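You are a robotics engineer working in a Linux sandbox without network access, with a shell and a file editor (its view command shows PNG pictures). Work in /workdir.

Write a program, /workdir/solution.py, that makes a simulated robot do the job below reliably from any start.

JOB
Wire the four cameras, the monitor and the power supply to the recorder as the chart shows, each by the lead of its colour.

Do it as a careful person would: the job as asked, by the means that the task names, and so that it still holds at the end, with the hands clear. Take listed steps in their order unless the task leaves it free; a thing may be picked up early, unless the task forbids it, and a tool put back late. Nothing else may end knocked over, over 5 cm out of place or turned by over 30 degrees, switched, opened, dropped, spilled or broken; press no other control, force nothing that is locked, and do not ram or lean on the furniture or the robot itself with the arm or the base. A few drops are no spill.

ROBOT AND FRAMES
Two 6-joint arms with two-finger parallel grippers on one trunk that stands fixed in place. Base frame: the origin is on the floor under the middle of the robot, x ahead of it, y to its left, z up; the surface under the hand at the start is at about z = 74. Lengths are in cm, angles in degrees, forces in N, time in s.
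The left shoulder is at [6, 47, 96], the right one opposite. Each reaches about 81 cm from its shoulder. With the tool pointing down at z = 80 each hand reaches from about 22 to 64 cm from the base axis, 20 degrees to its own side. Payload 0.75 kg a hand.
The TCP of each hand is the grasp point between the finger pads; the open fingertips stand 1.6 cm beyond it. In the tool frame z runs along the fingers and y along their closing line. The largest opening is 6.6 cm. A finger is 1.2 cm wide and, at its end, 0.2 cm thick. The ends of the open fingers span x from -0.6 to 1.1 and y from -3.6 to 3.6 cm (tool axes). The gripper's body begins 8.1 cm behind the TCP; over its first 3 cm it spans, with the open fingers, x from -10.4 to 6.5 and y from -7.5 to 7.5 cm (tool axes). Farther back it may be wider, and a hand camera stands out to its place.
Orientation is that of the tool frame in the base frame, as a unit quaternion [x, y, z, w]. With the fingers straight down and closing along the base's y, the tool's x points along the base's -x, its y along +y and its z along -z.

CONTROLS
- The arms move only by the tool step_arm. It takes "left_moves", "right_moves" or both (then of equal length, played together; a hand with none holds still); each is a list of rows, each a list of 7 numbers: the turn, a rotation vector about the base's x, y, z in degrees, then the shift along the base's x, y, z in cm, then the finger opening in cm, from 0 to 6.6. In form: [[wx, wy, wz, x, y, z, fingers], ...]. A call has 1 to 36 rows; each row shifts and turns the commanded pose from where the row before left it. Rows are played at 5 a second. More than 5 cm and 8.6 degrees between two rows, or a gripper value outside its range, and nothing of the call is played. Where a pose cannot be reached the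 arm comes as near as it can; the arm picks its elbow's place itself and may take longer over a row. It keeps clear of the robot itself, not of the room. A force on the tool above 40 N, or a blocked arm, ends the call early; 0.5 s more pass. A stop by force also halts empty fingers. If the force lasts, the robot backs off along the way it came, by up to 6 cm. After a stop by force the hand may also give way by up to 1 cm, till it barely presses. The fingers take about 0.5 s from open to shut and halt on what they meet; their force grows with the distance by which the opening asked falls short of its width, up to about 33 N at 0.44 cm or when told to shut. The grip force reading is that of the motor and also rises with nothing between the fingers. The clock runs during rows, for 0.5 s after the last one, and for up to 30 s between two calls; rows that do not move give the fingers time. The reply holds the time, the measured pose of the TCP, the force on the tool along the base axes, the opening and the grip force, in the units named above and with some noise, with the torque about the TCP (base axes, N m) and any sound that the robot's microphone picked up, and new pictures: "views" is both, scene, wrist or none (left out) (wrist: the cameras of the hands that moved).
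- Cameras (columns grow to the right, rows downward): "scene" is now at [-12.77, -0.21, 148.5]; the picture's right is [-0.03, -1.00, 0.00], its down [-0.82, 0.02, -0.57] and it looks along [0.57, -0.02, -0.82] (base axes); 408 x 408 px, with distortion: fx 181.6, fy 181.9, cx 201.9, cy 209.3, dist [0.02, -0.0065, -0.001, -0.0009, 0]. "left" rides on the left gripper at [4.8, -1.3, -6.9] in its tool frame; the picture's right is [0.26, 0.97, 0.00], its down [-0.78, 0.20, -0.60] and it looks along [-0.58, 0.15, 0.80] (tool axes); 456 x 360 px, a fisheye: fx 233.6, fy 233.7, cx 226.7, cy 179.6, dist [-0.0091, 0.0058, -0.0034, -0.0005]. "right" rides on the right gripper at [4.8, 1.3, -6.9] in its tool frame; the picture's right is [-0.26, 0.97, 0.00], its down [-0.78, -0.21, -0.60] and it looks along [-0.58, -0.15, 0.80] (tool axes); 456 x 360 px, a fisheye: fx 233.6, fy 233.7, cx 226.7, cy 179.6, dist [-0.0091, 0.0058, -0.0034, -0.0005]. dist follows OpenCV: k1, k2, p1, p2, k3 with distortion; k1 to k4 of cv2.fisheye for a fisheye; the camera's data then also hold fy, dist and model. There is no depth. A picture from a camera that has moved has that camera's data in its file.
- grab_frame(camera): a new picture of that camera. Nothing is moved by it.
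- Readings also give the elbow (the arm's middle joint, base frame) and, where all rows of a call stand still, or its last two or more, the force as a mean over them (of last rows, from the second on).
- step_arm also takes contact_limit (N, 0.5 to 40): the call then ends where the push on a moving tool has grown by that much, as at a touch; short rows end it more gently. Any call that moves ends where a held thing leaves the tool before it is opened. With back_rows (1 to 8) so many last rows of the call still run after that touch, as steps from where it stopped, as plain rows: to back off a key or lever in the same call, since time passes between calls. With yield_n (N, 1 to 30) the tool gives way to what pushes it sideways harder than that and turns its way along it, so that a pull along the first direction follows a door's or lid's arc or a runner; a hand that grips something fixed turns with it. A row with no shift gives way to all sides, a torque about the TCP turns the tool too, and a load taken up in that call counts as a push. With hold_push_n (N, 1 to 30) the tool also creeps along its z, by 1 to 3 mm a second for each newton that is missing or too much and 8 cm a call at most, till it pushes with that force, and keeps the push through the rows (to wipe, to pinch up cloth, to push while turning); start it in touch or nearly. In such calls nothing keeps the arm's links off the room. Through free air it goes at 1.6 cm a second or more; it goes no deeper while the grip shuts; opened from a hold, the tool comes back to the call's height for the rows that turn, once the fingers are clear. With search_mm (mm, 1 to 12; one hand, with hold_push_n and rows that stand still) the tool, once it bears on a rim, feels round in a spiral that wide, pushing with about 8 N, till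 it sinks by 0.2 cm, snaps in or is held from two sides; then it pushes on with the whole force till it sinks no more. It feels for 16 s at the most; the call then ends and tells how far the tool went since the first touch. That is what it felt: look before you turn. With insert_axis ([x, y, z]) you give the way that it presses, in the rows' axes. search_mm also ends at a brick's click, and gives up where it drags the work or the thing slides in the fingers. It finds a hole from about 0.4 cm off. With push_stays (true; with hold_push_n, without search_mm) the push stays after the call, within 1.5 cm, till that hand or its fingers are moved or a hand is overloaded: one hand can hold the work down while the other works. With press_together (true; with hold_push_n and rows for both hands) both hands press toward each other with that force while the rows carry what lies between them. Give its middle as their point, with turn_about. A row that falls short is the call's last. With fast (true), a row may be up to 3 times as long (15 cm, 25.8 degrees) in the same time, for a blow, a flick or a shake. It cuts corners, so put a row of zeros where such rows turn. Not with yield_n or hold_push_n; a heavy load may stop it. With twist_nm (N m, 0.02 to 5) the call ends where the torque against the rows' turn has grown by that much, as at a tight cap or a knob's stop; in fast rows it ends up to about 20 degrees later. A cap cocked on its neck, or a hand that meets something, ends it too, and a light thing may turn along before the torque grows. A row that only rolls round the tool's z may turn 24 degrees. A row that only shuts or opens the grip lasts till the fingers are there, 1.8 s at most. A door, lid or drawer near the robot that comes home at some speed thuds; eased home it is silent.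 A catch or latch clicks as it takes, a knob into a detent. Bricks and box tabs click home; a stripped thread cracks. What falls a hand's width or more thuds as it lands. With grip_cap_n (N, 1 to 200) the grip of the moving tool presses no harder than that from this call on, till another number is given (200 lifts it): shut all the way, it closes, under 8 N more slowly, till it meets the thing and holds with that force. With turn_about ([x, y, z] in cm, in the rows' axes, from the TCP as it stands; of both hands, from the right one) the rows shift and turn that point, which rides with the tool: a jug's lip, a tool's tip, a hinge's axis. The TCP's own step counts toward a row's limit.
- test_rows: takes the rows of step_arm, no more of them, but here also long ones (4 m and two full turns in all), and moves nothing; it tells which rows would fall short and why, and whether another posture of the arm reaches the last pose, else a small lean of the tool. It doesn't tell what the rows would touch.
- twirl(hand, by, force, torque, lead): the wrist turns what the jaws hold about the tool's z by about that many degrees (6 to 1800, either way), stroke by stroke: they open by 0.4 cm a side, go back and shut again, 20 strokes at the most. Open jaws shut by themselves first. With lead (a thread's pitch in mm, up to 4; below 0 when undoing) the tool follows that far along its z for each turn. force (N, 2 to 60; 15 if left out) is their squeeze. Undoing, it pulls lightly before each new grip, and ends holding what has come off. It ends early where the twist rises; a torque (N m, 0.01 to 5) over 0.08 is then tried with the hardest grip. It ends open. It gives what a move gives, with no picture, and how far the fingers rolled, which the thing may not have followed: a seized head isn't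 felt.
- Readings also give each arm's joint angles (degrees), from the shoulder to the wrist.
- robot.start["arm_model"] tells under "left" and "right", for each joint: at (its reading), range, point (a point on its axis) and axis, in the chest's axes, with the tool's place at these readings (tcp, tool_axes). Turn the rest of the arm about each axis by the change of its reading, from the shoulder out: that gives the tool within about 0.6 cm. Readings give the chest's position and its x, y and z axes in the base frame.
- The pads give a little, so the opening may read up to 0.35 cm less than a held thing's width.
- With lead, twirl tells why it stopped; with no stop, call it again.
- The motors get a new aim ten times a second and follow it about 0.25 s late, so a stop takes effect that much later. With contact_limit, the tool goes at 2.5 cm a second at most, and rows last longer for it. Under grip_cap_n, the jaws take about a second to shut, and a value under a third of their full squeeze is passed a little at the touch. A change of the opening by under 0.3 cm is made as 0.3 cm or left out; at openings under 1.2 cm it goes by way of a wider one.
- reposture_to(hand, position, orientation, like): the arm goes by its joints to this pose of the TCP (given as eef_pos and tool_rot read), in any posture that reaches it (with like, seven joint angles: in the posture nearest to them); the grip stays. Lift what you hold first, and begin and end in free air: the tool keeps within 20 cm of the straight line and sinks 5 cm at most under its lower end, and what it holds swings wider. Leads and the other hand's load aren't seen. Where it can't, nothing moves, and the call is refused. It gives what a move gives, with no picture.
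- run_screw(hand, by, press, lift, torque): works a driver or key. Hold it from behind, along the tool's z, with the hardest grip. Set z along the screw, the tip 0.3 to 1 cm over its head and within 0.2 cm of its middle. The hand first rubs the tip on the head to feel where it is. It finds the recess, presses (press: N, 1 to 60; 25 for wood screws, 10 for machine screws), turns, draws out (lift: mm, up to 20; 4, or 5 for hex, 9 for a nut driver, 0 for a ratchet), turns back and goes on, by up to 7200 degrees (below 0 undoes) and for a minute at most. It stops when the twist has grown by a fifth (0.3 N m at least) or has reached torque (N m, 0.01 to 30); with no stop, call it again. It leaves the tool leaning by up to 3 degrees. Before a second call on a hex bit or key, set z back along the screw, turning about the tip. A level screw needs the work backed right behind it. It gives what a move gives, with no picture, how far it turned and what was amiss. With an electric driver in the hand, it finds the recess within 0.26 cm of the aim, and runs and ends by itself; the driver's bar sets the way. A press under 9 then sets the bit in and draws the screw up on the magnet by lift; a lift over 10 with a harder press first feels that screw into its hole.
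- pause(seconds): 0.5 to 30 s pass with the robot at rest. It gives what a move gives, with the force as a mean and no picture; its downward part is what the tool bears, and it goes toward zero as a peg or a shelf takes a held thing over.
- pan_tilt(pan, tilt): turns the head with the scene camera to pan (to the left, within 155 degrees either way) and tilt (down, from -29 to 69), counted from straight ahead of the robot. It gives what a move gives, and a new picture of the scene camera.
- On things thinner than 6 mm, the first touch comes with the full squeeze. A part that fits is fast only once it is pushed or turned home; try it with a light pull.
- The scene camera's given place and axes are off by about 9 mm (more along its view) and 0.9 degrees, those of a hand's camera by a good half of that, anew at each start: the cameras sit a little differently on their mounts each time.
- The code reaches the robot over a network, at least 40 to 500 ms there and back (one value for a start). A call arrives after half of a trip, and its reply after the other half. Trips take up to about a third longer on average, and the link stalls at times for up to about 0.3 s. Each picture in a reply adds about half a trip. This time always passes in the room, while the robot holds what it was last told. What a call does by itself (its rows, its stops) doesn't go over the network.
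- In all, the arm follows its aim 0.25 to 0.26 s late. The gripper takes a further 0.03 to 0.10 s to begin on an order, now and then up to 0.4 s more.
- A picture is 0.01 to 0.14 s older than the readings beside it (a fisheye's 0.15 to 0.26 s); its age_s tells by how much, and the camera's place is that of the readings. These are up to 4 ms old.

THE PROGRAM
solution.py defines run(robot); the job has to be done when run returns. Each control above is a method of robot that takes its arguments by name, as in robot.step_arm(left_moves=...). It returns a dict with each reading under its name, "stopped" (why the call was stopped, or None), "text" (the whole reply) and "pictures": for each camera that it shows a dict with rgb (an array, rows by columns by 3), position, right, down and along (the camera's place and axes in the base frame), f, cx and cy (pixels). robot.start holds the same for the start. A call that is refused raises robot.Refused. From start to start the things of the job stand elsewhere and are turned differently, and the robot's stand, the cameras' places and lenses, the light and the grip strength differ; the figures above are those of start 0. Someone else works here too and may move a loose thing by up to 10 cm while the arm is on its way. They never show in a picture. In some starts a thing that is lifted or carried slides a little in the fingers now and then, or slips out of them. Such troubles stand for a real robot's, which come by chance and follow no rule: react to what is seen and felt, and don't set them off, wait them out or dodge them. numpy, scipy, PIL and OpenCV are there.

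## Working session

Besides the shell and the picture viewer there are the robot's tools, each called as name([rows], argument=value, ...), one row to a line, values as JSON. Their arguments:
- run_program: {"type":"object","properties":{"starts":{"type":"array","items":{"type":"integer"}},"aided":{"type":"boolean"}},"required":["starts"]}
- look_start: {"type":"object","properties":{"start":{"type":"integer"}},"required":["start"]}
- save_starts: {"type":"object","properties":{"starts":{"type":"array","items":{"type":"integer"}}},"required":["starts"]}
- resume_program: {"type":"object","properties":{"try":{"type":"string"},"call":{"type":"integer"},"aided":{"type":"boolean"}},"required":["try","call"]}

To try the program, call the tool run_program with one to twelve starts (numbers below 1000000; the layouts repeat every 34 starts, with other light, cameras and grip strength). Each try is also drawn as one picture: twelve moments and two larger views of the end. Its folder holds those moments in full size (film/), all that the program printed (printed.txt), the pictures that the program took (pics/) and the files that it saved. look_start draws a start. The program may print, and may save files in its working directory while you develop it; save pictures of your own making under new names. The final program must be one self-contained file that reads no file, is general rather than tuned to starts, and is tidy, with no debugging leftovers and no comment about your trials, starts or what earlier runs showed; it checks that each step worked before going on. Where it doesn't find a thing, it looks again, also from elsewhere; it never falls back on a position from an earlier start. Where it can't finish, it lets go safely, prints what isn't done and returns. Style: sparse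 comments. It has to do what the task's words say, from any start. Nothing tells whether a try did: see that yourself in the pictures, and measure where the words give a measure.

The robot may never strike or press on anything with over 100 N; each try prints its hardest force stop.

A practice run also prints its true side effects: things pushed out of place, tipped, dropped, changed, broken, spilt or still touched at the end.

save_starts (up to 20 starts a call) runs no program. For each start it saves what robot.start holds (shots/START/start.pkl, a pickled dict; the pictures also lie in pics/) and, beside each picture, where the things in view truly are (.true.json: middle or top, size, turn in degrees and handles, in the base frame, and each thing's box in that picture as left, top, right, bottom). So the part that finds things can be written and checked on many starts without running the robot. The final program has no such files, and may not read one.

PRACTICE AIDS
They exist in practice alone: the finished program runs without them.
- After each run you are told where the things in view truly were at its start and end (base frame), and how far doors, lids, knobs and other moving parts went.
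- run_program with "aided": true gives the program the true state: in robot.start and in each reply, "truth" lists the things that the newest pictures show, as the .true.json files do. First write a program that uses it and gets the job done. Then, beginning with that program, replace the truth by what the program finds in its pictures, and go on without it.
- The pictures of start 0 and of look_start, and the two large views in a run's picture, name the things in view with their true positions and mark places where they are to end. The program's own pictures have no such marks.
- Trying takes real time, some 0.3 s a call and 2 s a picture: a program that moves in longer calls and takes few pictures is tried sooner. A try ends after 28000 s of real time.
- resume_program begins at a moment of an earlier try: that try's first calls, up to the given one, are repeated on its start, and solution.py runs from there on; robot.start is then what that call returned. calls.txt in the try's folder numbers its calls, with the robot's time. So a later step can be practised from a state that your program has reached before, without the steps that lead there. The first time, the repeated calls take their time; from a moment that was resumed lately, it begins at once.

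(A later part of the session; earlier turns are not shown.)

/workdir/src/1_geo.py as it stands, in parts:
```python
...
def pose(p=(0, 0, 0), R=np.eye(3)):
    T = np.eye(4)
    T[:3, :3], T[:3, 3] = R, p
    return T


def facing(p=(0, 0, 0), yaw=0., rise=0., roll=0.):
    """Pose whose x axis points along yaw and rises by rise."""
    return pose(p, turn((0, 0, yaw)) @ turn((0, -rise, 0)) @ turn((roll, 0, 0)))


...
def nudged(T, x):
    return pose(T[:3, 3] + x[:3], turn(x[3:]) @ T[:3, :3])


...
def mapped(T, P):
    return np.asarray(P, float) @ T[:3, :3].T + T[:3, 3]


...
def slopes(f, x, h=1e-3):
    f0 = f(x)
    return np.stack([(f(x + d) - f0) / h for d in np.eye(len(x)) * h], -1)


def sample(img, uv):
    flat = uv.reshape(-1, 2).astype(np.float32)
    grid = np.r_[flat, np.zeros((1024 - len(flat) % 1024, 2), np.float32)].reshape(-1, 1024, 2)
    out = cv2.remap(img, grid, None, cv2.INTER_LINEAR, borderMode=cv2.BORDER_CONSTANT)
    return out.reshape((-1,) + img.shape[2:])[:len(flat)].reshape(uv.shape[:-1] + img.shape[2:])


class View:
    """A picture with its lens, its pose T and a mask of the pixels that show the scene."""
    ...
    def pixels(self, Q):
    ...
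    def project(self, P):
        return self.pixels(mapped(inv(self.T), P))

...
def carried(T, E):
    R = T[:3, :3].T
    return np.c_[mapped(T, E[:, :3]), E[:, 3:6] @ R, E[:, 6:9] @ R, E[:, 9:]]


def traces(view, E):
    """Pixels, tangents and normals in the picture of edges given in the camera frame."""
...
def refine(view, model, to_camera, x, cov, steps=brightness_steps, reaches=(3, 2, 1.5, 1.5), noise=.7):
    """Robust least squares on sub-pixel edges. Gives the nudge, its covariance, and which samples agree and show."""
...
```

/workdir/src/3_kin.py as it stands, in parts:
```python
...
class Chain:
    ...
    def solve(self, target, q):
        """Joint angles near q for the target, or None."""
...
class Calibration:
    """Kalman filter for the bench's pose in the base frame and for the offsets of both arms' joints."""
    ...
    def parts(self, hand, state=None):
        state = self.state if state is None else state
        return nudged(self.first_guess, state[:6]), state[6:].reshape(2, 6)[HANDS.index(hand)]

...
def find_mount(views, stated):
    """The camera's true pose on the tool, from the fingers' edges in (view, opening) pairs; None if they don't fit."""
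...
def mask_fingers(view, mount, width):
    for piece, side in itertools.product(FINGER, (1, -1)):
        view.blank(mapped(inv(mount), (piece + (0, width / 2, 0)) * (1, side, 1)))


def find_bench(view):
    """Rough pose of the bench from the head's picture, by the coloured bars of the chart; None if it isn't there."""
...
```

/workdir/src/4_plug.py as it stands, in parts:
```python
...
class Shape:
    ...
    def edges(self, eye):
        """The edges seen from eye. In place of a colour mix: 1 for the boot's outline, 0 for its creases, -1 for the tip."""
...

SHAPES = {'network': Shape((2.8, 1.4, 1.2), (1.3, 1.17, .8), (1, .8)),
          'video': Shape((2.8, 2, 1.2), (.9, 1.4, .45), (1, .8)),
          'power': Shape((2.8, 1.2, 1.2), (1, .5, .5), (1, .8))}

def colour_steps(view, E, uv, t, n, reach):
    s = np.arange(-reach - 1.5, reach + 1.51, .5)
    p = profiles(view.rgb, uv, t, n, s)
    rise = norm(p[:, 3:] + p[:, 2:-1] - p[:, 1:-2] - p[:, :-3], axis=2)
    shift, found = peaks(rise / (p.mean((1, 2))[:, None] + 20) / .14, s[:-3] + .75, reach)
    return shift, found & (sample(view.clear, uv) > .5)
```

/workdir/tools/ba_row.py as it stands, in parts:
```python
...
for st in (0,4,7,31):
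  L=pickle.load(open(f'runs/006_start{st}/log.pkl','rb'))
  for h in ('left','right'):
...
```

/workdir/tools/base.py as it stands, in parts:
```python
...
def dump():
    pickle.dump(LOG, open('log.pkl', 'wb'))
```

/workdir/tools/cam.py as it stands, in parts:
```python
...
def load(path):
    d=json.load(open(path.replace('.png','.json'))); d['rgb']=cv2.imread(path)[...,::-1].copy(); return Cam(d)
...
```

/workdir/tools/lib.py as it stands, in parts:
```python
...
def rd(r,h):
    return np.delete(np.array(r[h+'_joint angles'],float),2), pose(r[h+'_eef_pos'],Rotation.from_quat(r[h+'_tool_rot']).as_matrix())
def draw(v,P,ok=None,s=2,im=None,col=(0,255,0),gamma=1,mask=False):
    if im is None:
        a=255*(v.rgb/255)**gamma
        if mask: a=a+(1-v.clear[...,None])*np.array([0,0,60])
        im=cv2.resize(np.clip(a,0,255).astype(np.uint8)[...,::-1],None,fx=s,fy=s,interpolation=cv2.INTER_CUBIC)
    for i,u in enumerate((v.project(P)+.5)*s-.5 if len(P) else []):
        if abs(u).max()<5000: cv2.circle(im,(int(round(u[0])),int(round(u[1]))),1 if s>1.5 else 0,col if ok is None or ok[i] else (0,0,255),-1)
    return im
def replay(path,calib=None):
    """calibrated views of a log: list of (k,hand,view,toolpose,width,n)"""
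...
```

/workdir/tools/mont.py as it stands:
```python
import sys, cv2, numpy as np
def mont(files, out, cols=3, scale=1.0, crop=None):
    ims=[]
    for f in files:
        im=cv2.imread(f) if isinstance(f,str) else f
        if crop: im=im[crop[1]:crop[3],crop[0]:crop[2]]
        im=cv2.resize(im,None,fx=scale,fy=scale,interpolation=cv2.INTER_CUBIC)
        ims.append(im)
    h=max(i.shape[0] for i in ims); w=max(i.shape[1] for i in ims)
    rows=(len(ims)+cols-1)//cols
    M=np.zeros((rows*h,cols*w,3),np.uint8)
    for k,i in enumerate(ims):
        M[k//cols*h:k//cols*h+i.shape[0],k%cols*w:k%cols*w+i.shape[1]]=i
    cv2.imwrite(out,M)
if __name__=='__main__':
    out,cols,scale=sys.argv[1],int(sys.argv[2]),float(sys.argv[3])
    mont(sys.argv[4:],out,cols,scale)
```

View /workdir/v/a.png

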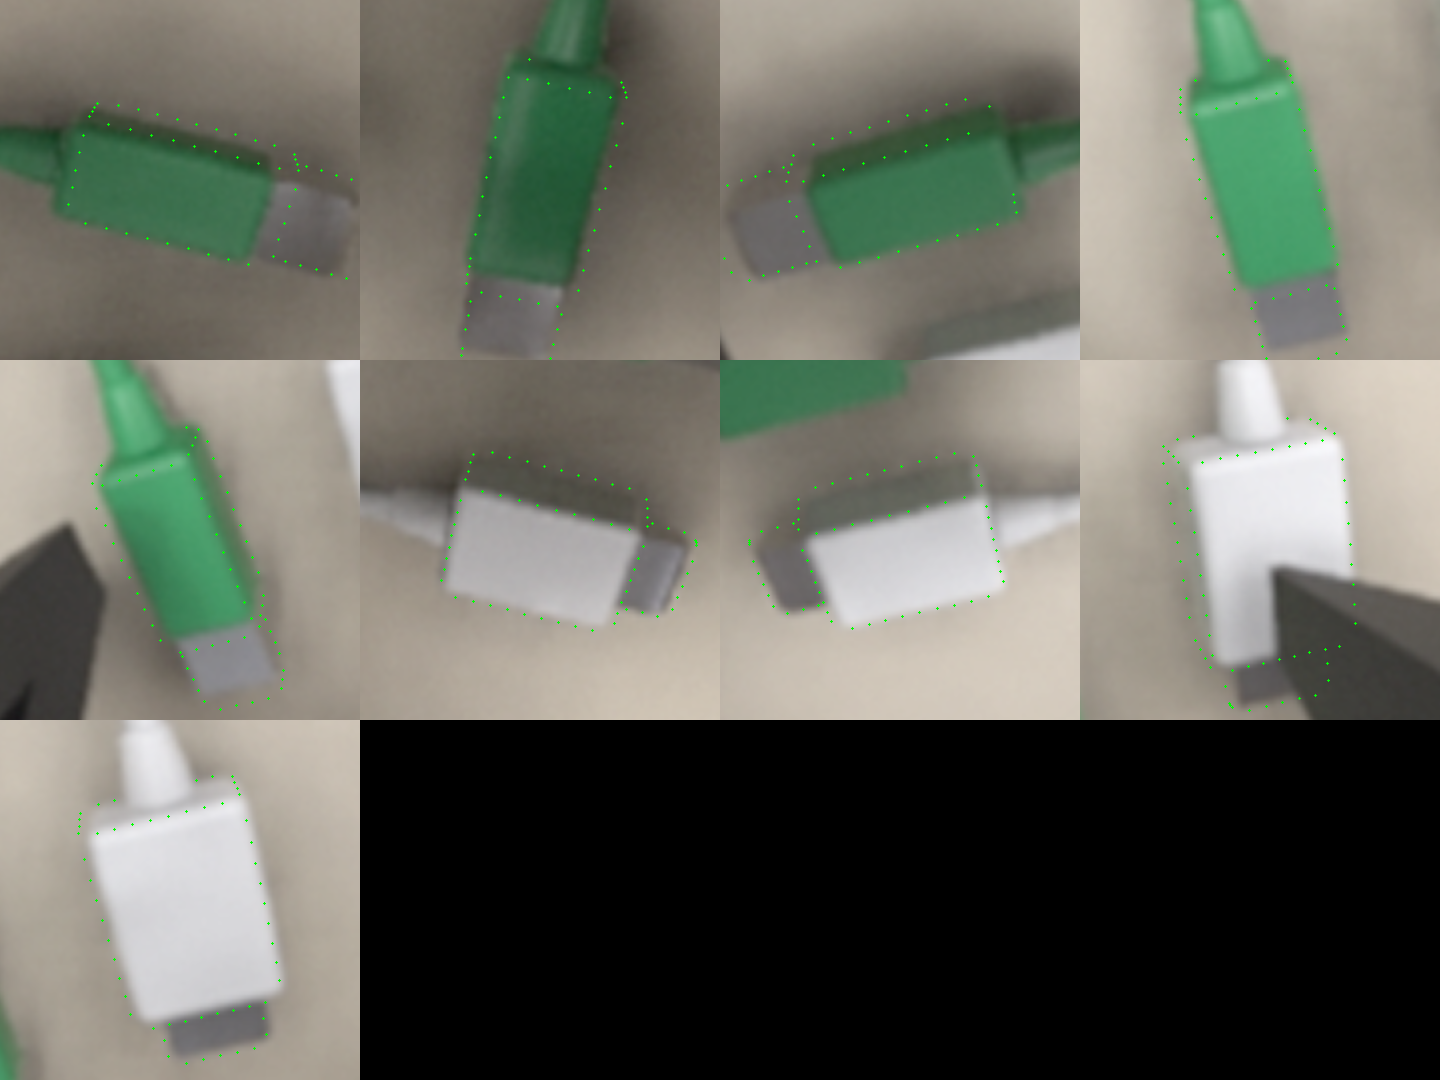

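```bash
cd /workdir; cat >> tools/lib.py <<'EOF'
def mk(d): v=View.__new__(View); v.__dict__.update(d); return v
def truth(st):
    import json
    return {(t['name'],tuple(t['centre'])):t for c in ('scene','left','right') for t in json.load(open(f'/workdir/shots/{st}/pics/000_{c}.true.json')) if 'plug' in t['name']}.values()
def crop(v,T,sh,s=4,half=170,ok=None,E=None,gamma=.7):
    if E is None: E=sh.edges(mapped(inv(T),v.T[:3,3]))
    im=np.pad(draw(v,mapped(T,E[:,:3]),ok,s=s,gamma=gamma),((half,half),(half,half),(0,0)))
    x,y=np.clip(v.project(T[:3,3]),0,(455,359))*s; x,y=int(x),int(y); return im[y:y+2*half,x:x+2*half]
EOF
cat > /tmp/t5.py <<'EOF'
exec(open('/workdir/tools/lib.py').read())
ORG={0:(50,-6.5),4:(50,-6.5),7:(45,-1.5),31:(50,13.5)}
D=[]
sets=[(st,replay(f'runs/006_start{st}/log.pkl')[2]) for st in ORG]+[(0,[(k,h,mk(d),P,w,n) for k,h,d,P,w,n in pickle.load(open('/tmp/v004.pkl','rb'))[2]])]
pickle.dump([(st,[(k,h,v.__dict__,P,w,n) for k,h,v,P,w,n in V]) for st,V in sets],open('/tmp/sets.pkl','wb'))
EOF
python3 /tmp/t5.py; cat > /tmp/t6.py <<'EOF'
exec(open('/workdir/tools/lib.py').read())
ORG={0:(50,-6.5),4:(50,-6.5),7:(45,-1.5),31:(50,13.5)}
sets=[(st,[(k,h,mk(d),P,w,n) for k,h,d,P,w,n in V]) for st,V in pickle.load(open('/tmp/sets.pkl','rb'))]
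O={k:[] for k in SHAPES}
for st,V in sets:
  for t in truth(st):
    c=np.array(t['centre'])-[*ORG[st],74]; kind=t['name'].split()[1]
    if abs(c[2]-.6)>.05 or t['tilt']!=90: continue
    T=facing(c,t['yaw']+90)@pose((-.1,0,0))
    for k,h,v,P,w,n in V:
        u=v.project(c); d=norm(v.T[:3,3]-c)
        if d<(21 if kind=='power' else 17) and 30<u[0]<426 and 30<u[1]<330 and v.clear[int(u[1])-15:int(u[1])+15,int(u[0])-15:int(u[0])+15].min(): O[kind].append([v,T,np.zeros(6)])
cov=np.diag(np.array([.3,.3,.08,1,1,3])**2); ims=[]
for kind,obs in O.items():
    sh=SHAPES[kind]; p=np.r_[sh.boot,sh.tip]; p0=p.copy()
    for it,reach in enumerate((5,4,3,3,2,2,1.5,1.5)):
        A=np.eye(6)/.3**2; b=(p-p0)/.3**2; sh=Shape(p[:3],p[3:],sh.neck); good=0
        for o in obs:
            v,T,x=o; tc=lambda x: inv(v.T)@nudged(T,x); E=sh.edges(inv(tc(x))[:3,3])
            x,_,ag,_=refine(v,E,tc,x,cov,colour_steps,(reach,)); o[2]=x
            if ag.mean()<.5: continue
            good+=1; uv,t,n=traces(v,carried(tc(x),E)); s,f=colour_steps(v,E,uv,t,n,reach)
            def pts(z):
                tip=E[:,9]<0; P=E[:,:3]*z[:3]/p[:3]
                P[tip]=(E[tip,:3]-(p[0]/2,0,0))*z[3:]/p[3:]+(z[0]/2,0,0); return P
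            miss=lambda y:((v.pixels(mapped(tc(y[:6]),pts(y[6:])))-uv)*n).sum(1)-s
            e=miss(np.r_[x,p]); J=slopes(miss,np.r_[x,p]); w=f/(1+(e/.3/reach)**2)/.5; H=J.T@(J*w[:,None]); g=J.T@(w*e); H[:6,:6]+=inv(cov); g[:6]+=inv(cov)@x
            K=H[6:,:6]@inv(H[:6,:6]); A+=H[6:,6:]-K@H[:6,6:]; b+=g[6:]-K@g[:6]
        p=p-np.linalg.solve(A,b)
    print(kind,len(obs),good,p,np.sqrt(np.diag(inv(A))), np.mean([(T[:3,:3].T@x[:3]) for v,T,x in obs],0))
    obs.sort(key=lambda o:norm(o[0].T[:3,3]-o[1][:3,3]))
    ims+=[crop(v,nudged(T,x),sh,4,150) for v,T,x in obs[:5]]
mont(ims,'v/a.png',5)
EOF
python3 /tmp/t6.py
```

```text
Traceback (most recent call last):
  File "/tmp/t6.py", line 6, in <module>
    for t in truth(st):
             ~~~~~^^^^
  File "<string>", line 37, in truth
TypeError: string indices must be integers, not 'str'
```

View /workdir/v/a.png

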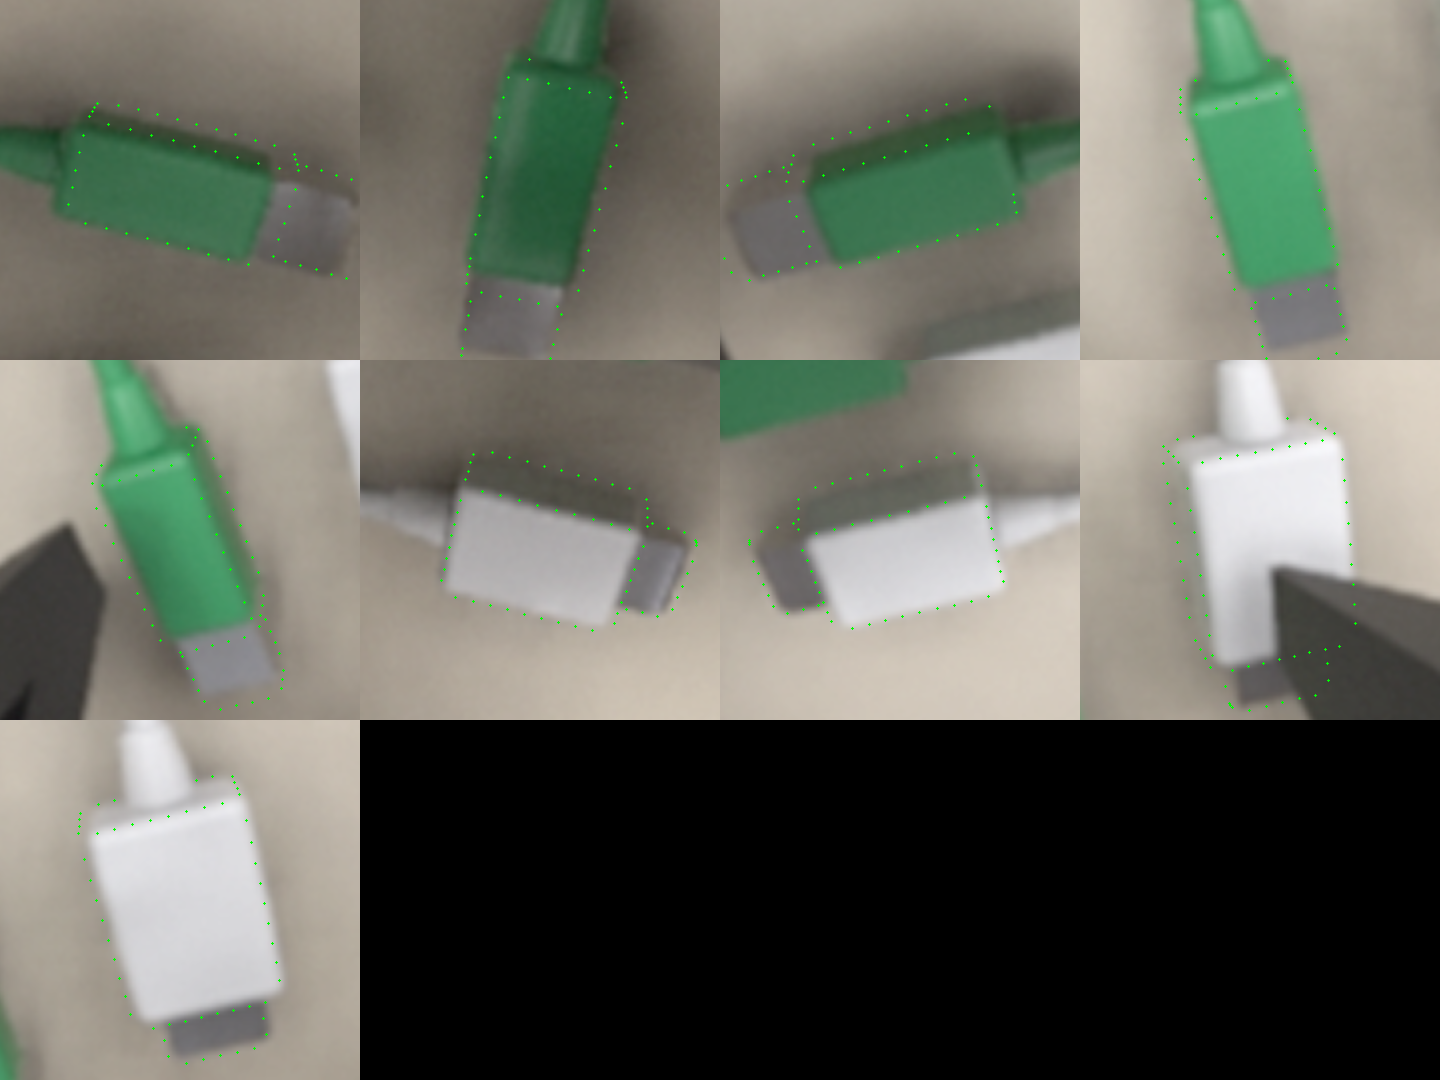

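```bash
cd /workdir; sed -i "s/\.true\.json')) if 'plug'/.true.json'))['things'] if 'plug'/" tools/lib.py; python3 /tmp/t6.py
```

```text
network 24 24 [2.67 1.29 1.07 1.21 1.19 0.74] [0.01 0.01 0.01 0.01 0.01 0.02] [-0.04  0.01 -0.  ]
video 9 9 [2.72 1.92 1.04 0.87 1.37 0.38] [0.01 0.01 0.02 0.02 0.02 0.05] [0.08 0.01 0.01]
power 12 12 [2.69 1.04 1.05 0.93 0.33 0.38] [0.01 0.01 0.01 0.01 0.03 0.03] [ 0.03 -0.1  -0.02]
```

View /workdir/v/a.png

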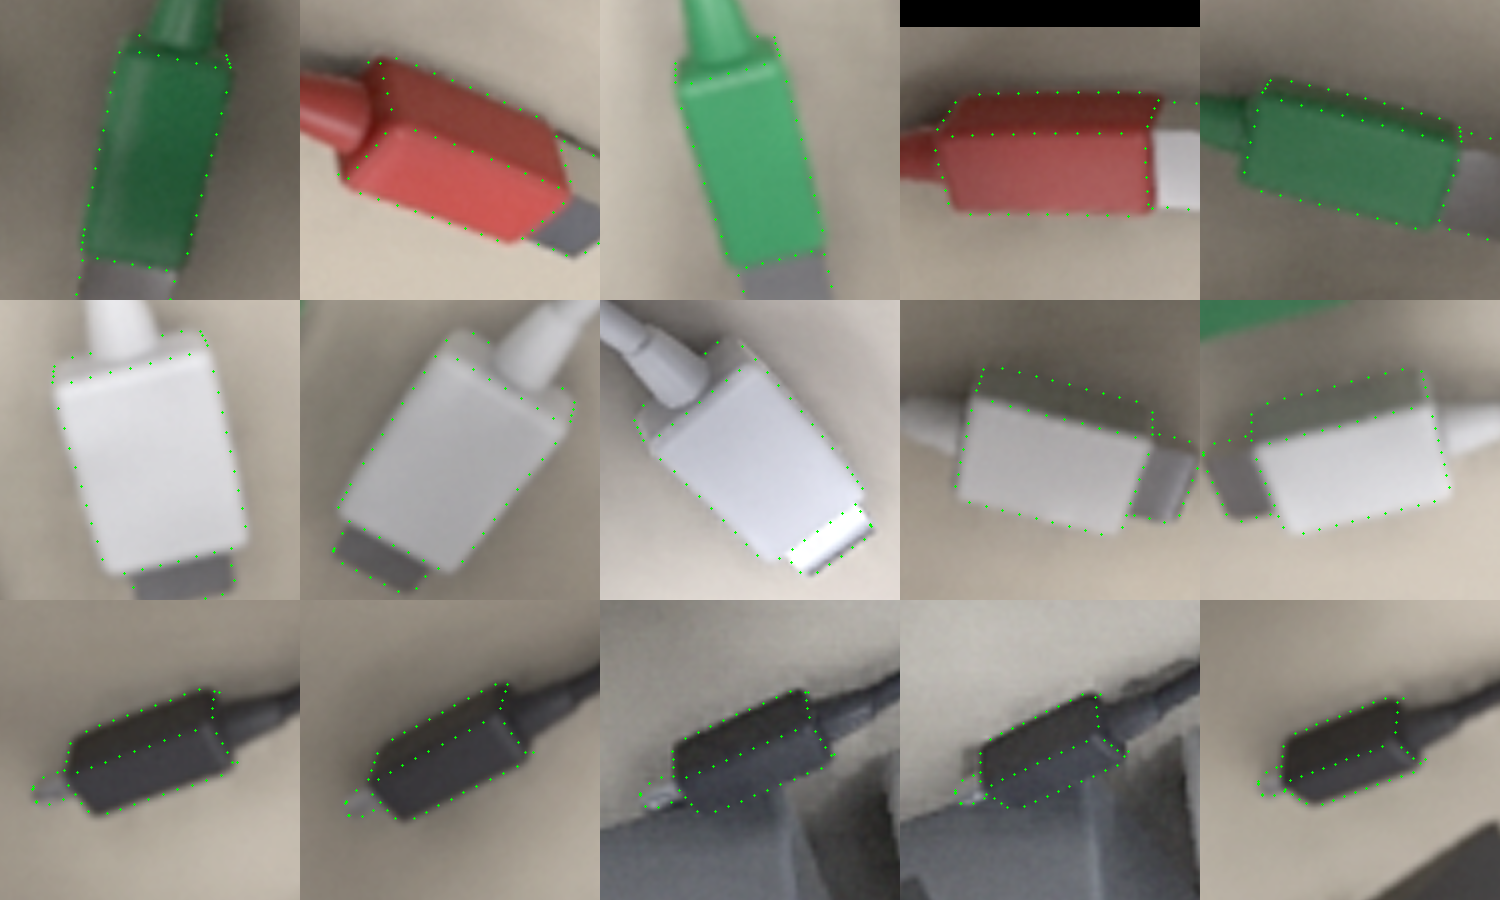

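```bash
cd /workdir; python3 - <<'EOF'
import re
p='src/4_plug.py'; s=open(p).read()
s=s.replace("Shape((2.8, 1.4, 1.2), (1.3, 1.17, .8), (1, .8))","Shape((2.68, 1.29, 1.07), (1.22, 1.18, .77), (1, .8))").replace("Shape((2.8, 2, 1.2), (.9, 1.4, .45), (1, .8))","Shape((2.7, 1.91, 1.06), (.87, 1.38, .42), (1, .8))").replace("Shape((2.8, 1.2, 1.2), (1, .5, .5), (1, .8))","Shape((2.68, 1.06, 1.06), (.95, .42, .42), (1, .8))")
open(p,'w').write(s)
EOF
cat > /tmp/t7.py <<'EOF'
exec(open('/workdir/tools/lib.py').read())
S=[]
for st in range(38):
    s=pickle.load(open(f'shots/{st}/start.pkl','rb')); C=Calibration(s,find_bench(View(s['pictures']['scene']))); V=[]
    for h in HANDS:
        v=View(s['pictures'][h]); q,T=rd(s,h); m=find_mount([(v,s[h+'_grip_width'])],inv(T)@v.stated)
        if m is None: print('nomount',st,h); continue
        mask_fingers(v,m,s[h+'_grip_width']); P,n=C.fit(v,h,q,T,m); v.T=P@m; V.append((0,h,{**v.__dict__,'rgb':v.rgb.astype(np.uint8),'clear':v.clear.astype(np.uint8)},P,6.6,n))
    S.append((st,V,C.parts('left')[0])); print(st,[x[5] for x in V],end=' ')
pickle.dump(S,open('tools/startviews.pkl','wb'))
EOF
python3 /tmp/t7.py; sed -i 's/v.__dict__.update(d); return v/v.__dict__.update(d); v.rgb=v.rgb.astype(np.float32); v.clear=v.clear.astype(np.float32); return v/' tools/lib.py
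cat > /tmp/t8.py <<'EOF'
exec(open('/workdir/tools/lib.py').read())
S=pickle.load(open('tools/startviews.pkl','rb'))
x,y=np.meshgrid(np.arange(0,-28,-.1),np.arange(38,-38,-.1),indexing='ij'); G=np.stack([x,y,x*0+.8],-1)
H=np.zeros((2,400,400)); ims=[]
for st,V,B in S:
    for k,h,d,P,w,n in V:
        if not n: continue
        v=mk(d); uv=v.project(G); o=sample(v.rgb,uv); ok=sample(v.clear,uv)>.9
        if ok.sum()<20000: continue
        t=np.median(o[ok],0); a=np.log((o+8)/(t+8)); 
        u=a[...,0]-a[...,1]; w=a[...,2]-(a[...,0]+a[...,1])/2; l=a.mean(2)
        H[0]+=np.histogram2d(u[ok],w[ok],400,[[-1.6,1.6],[-1.6,1.6]])[0]; near=ok&(np.hypot(u,w)<.4)
        H[1]+=np.histogram2d(l[near],w[near],400,[[-2,1],[-.4,.4]])[0]
        if st in(1,5,9,12) and h=='right' or st in (18,31) and h=='left': ims.append((np.clip(o/t*170,0,255)*ok[...,None]).astype(np.uint8)[...,::-1]); print(t)
Hs=[cv2.resize(cv2.applyColorMap((np.log1p(h)/np.log1p(h.max())*255).astype(np.uint8),cv2.COLORMAP_TURBO),(380,280)) for h in H]
for h in Hs:
    for i in range(1,8): cv2.line(h,(380*i//8,0),(380*i//8,6),(255,255,255)); cv2.line(h,(0,35*i),(6,35*i),(255,255,255))
mont(ims+[np.hstack(Hs)],'v/a.png',2)
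EOF
python3 /tmp/t8.py
```

```text
0 [210, 305] 1 [135, 256] 2 [211, 315] 3 [225, 190] 4 [154, 234] 5 [193, 221] 6 [245, 297] 7 [251, 314] 8 [180, 249] 9 [148, 305] 10 [195, 244] 11 [281, 256] 12 [176, 184] 13 [172, 266] 14 [163, 265] 15 [250, 212] 16 [227, 212] 17 [295, 295] 18 [100, 313] 19 [118, 156] 20 [263, 247] 21 [145, 173] 22 [111, 271] 23 [252, 219] 24 [168, 279] 25 [156, 215] 26 [262, 301] 27 [208, 255] 28 [193, 253] 29 [226, 153] 30 [133, 298] 31 [206, 229] 32 [211, 285] 33 [235, 33] 34 [190, 288] 35 [142, 241] 36 [163, 230] 37 [212, 183] [190.77 179.36 172.57]
[148.15 150.22 150.75]
[162.71 153.91 146.  ]
[168.59 160.   154.3 ]
[160.02 140.9  123.29]
[165.42 156.28 144.01]
```

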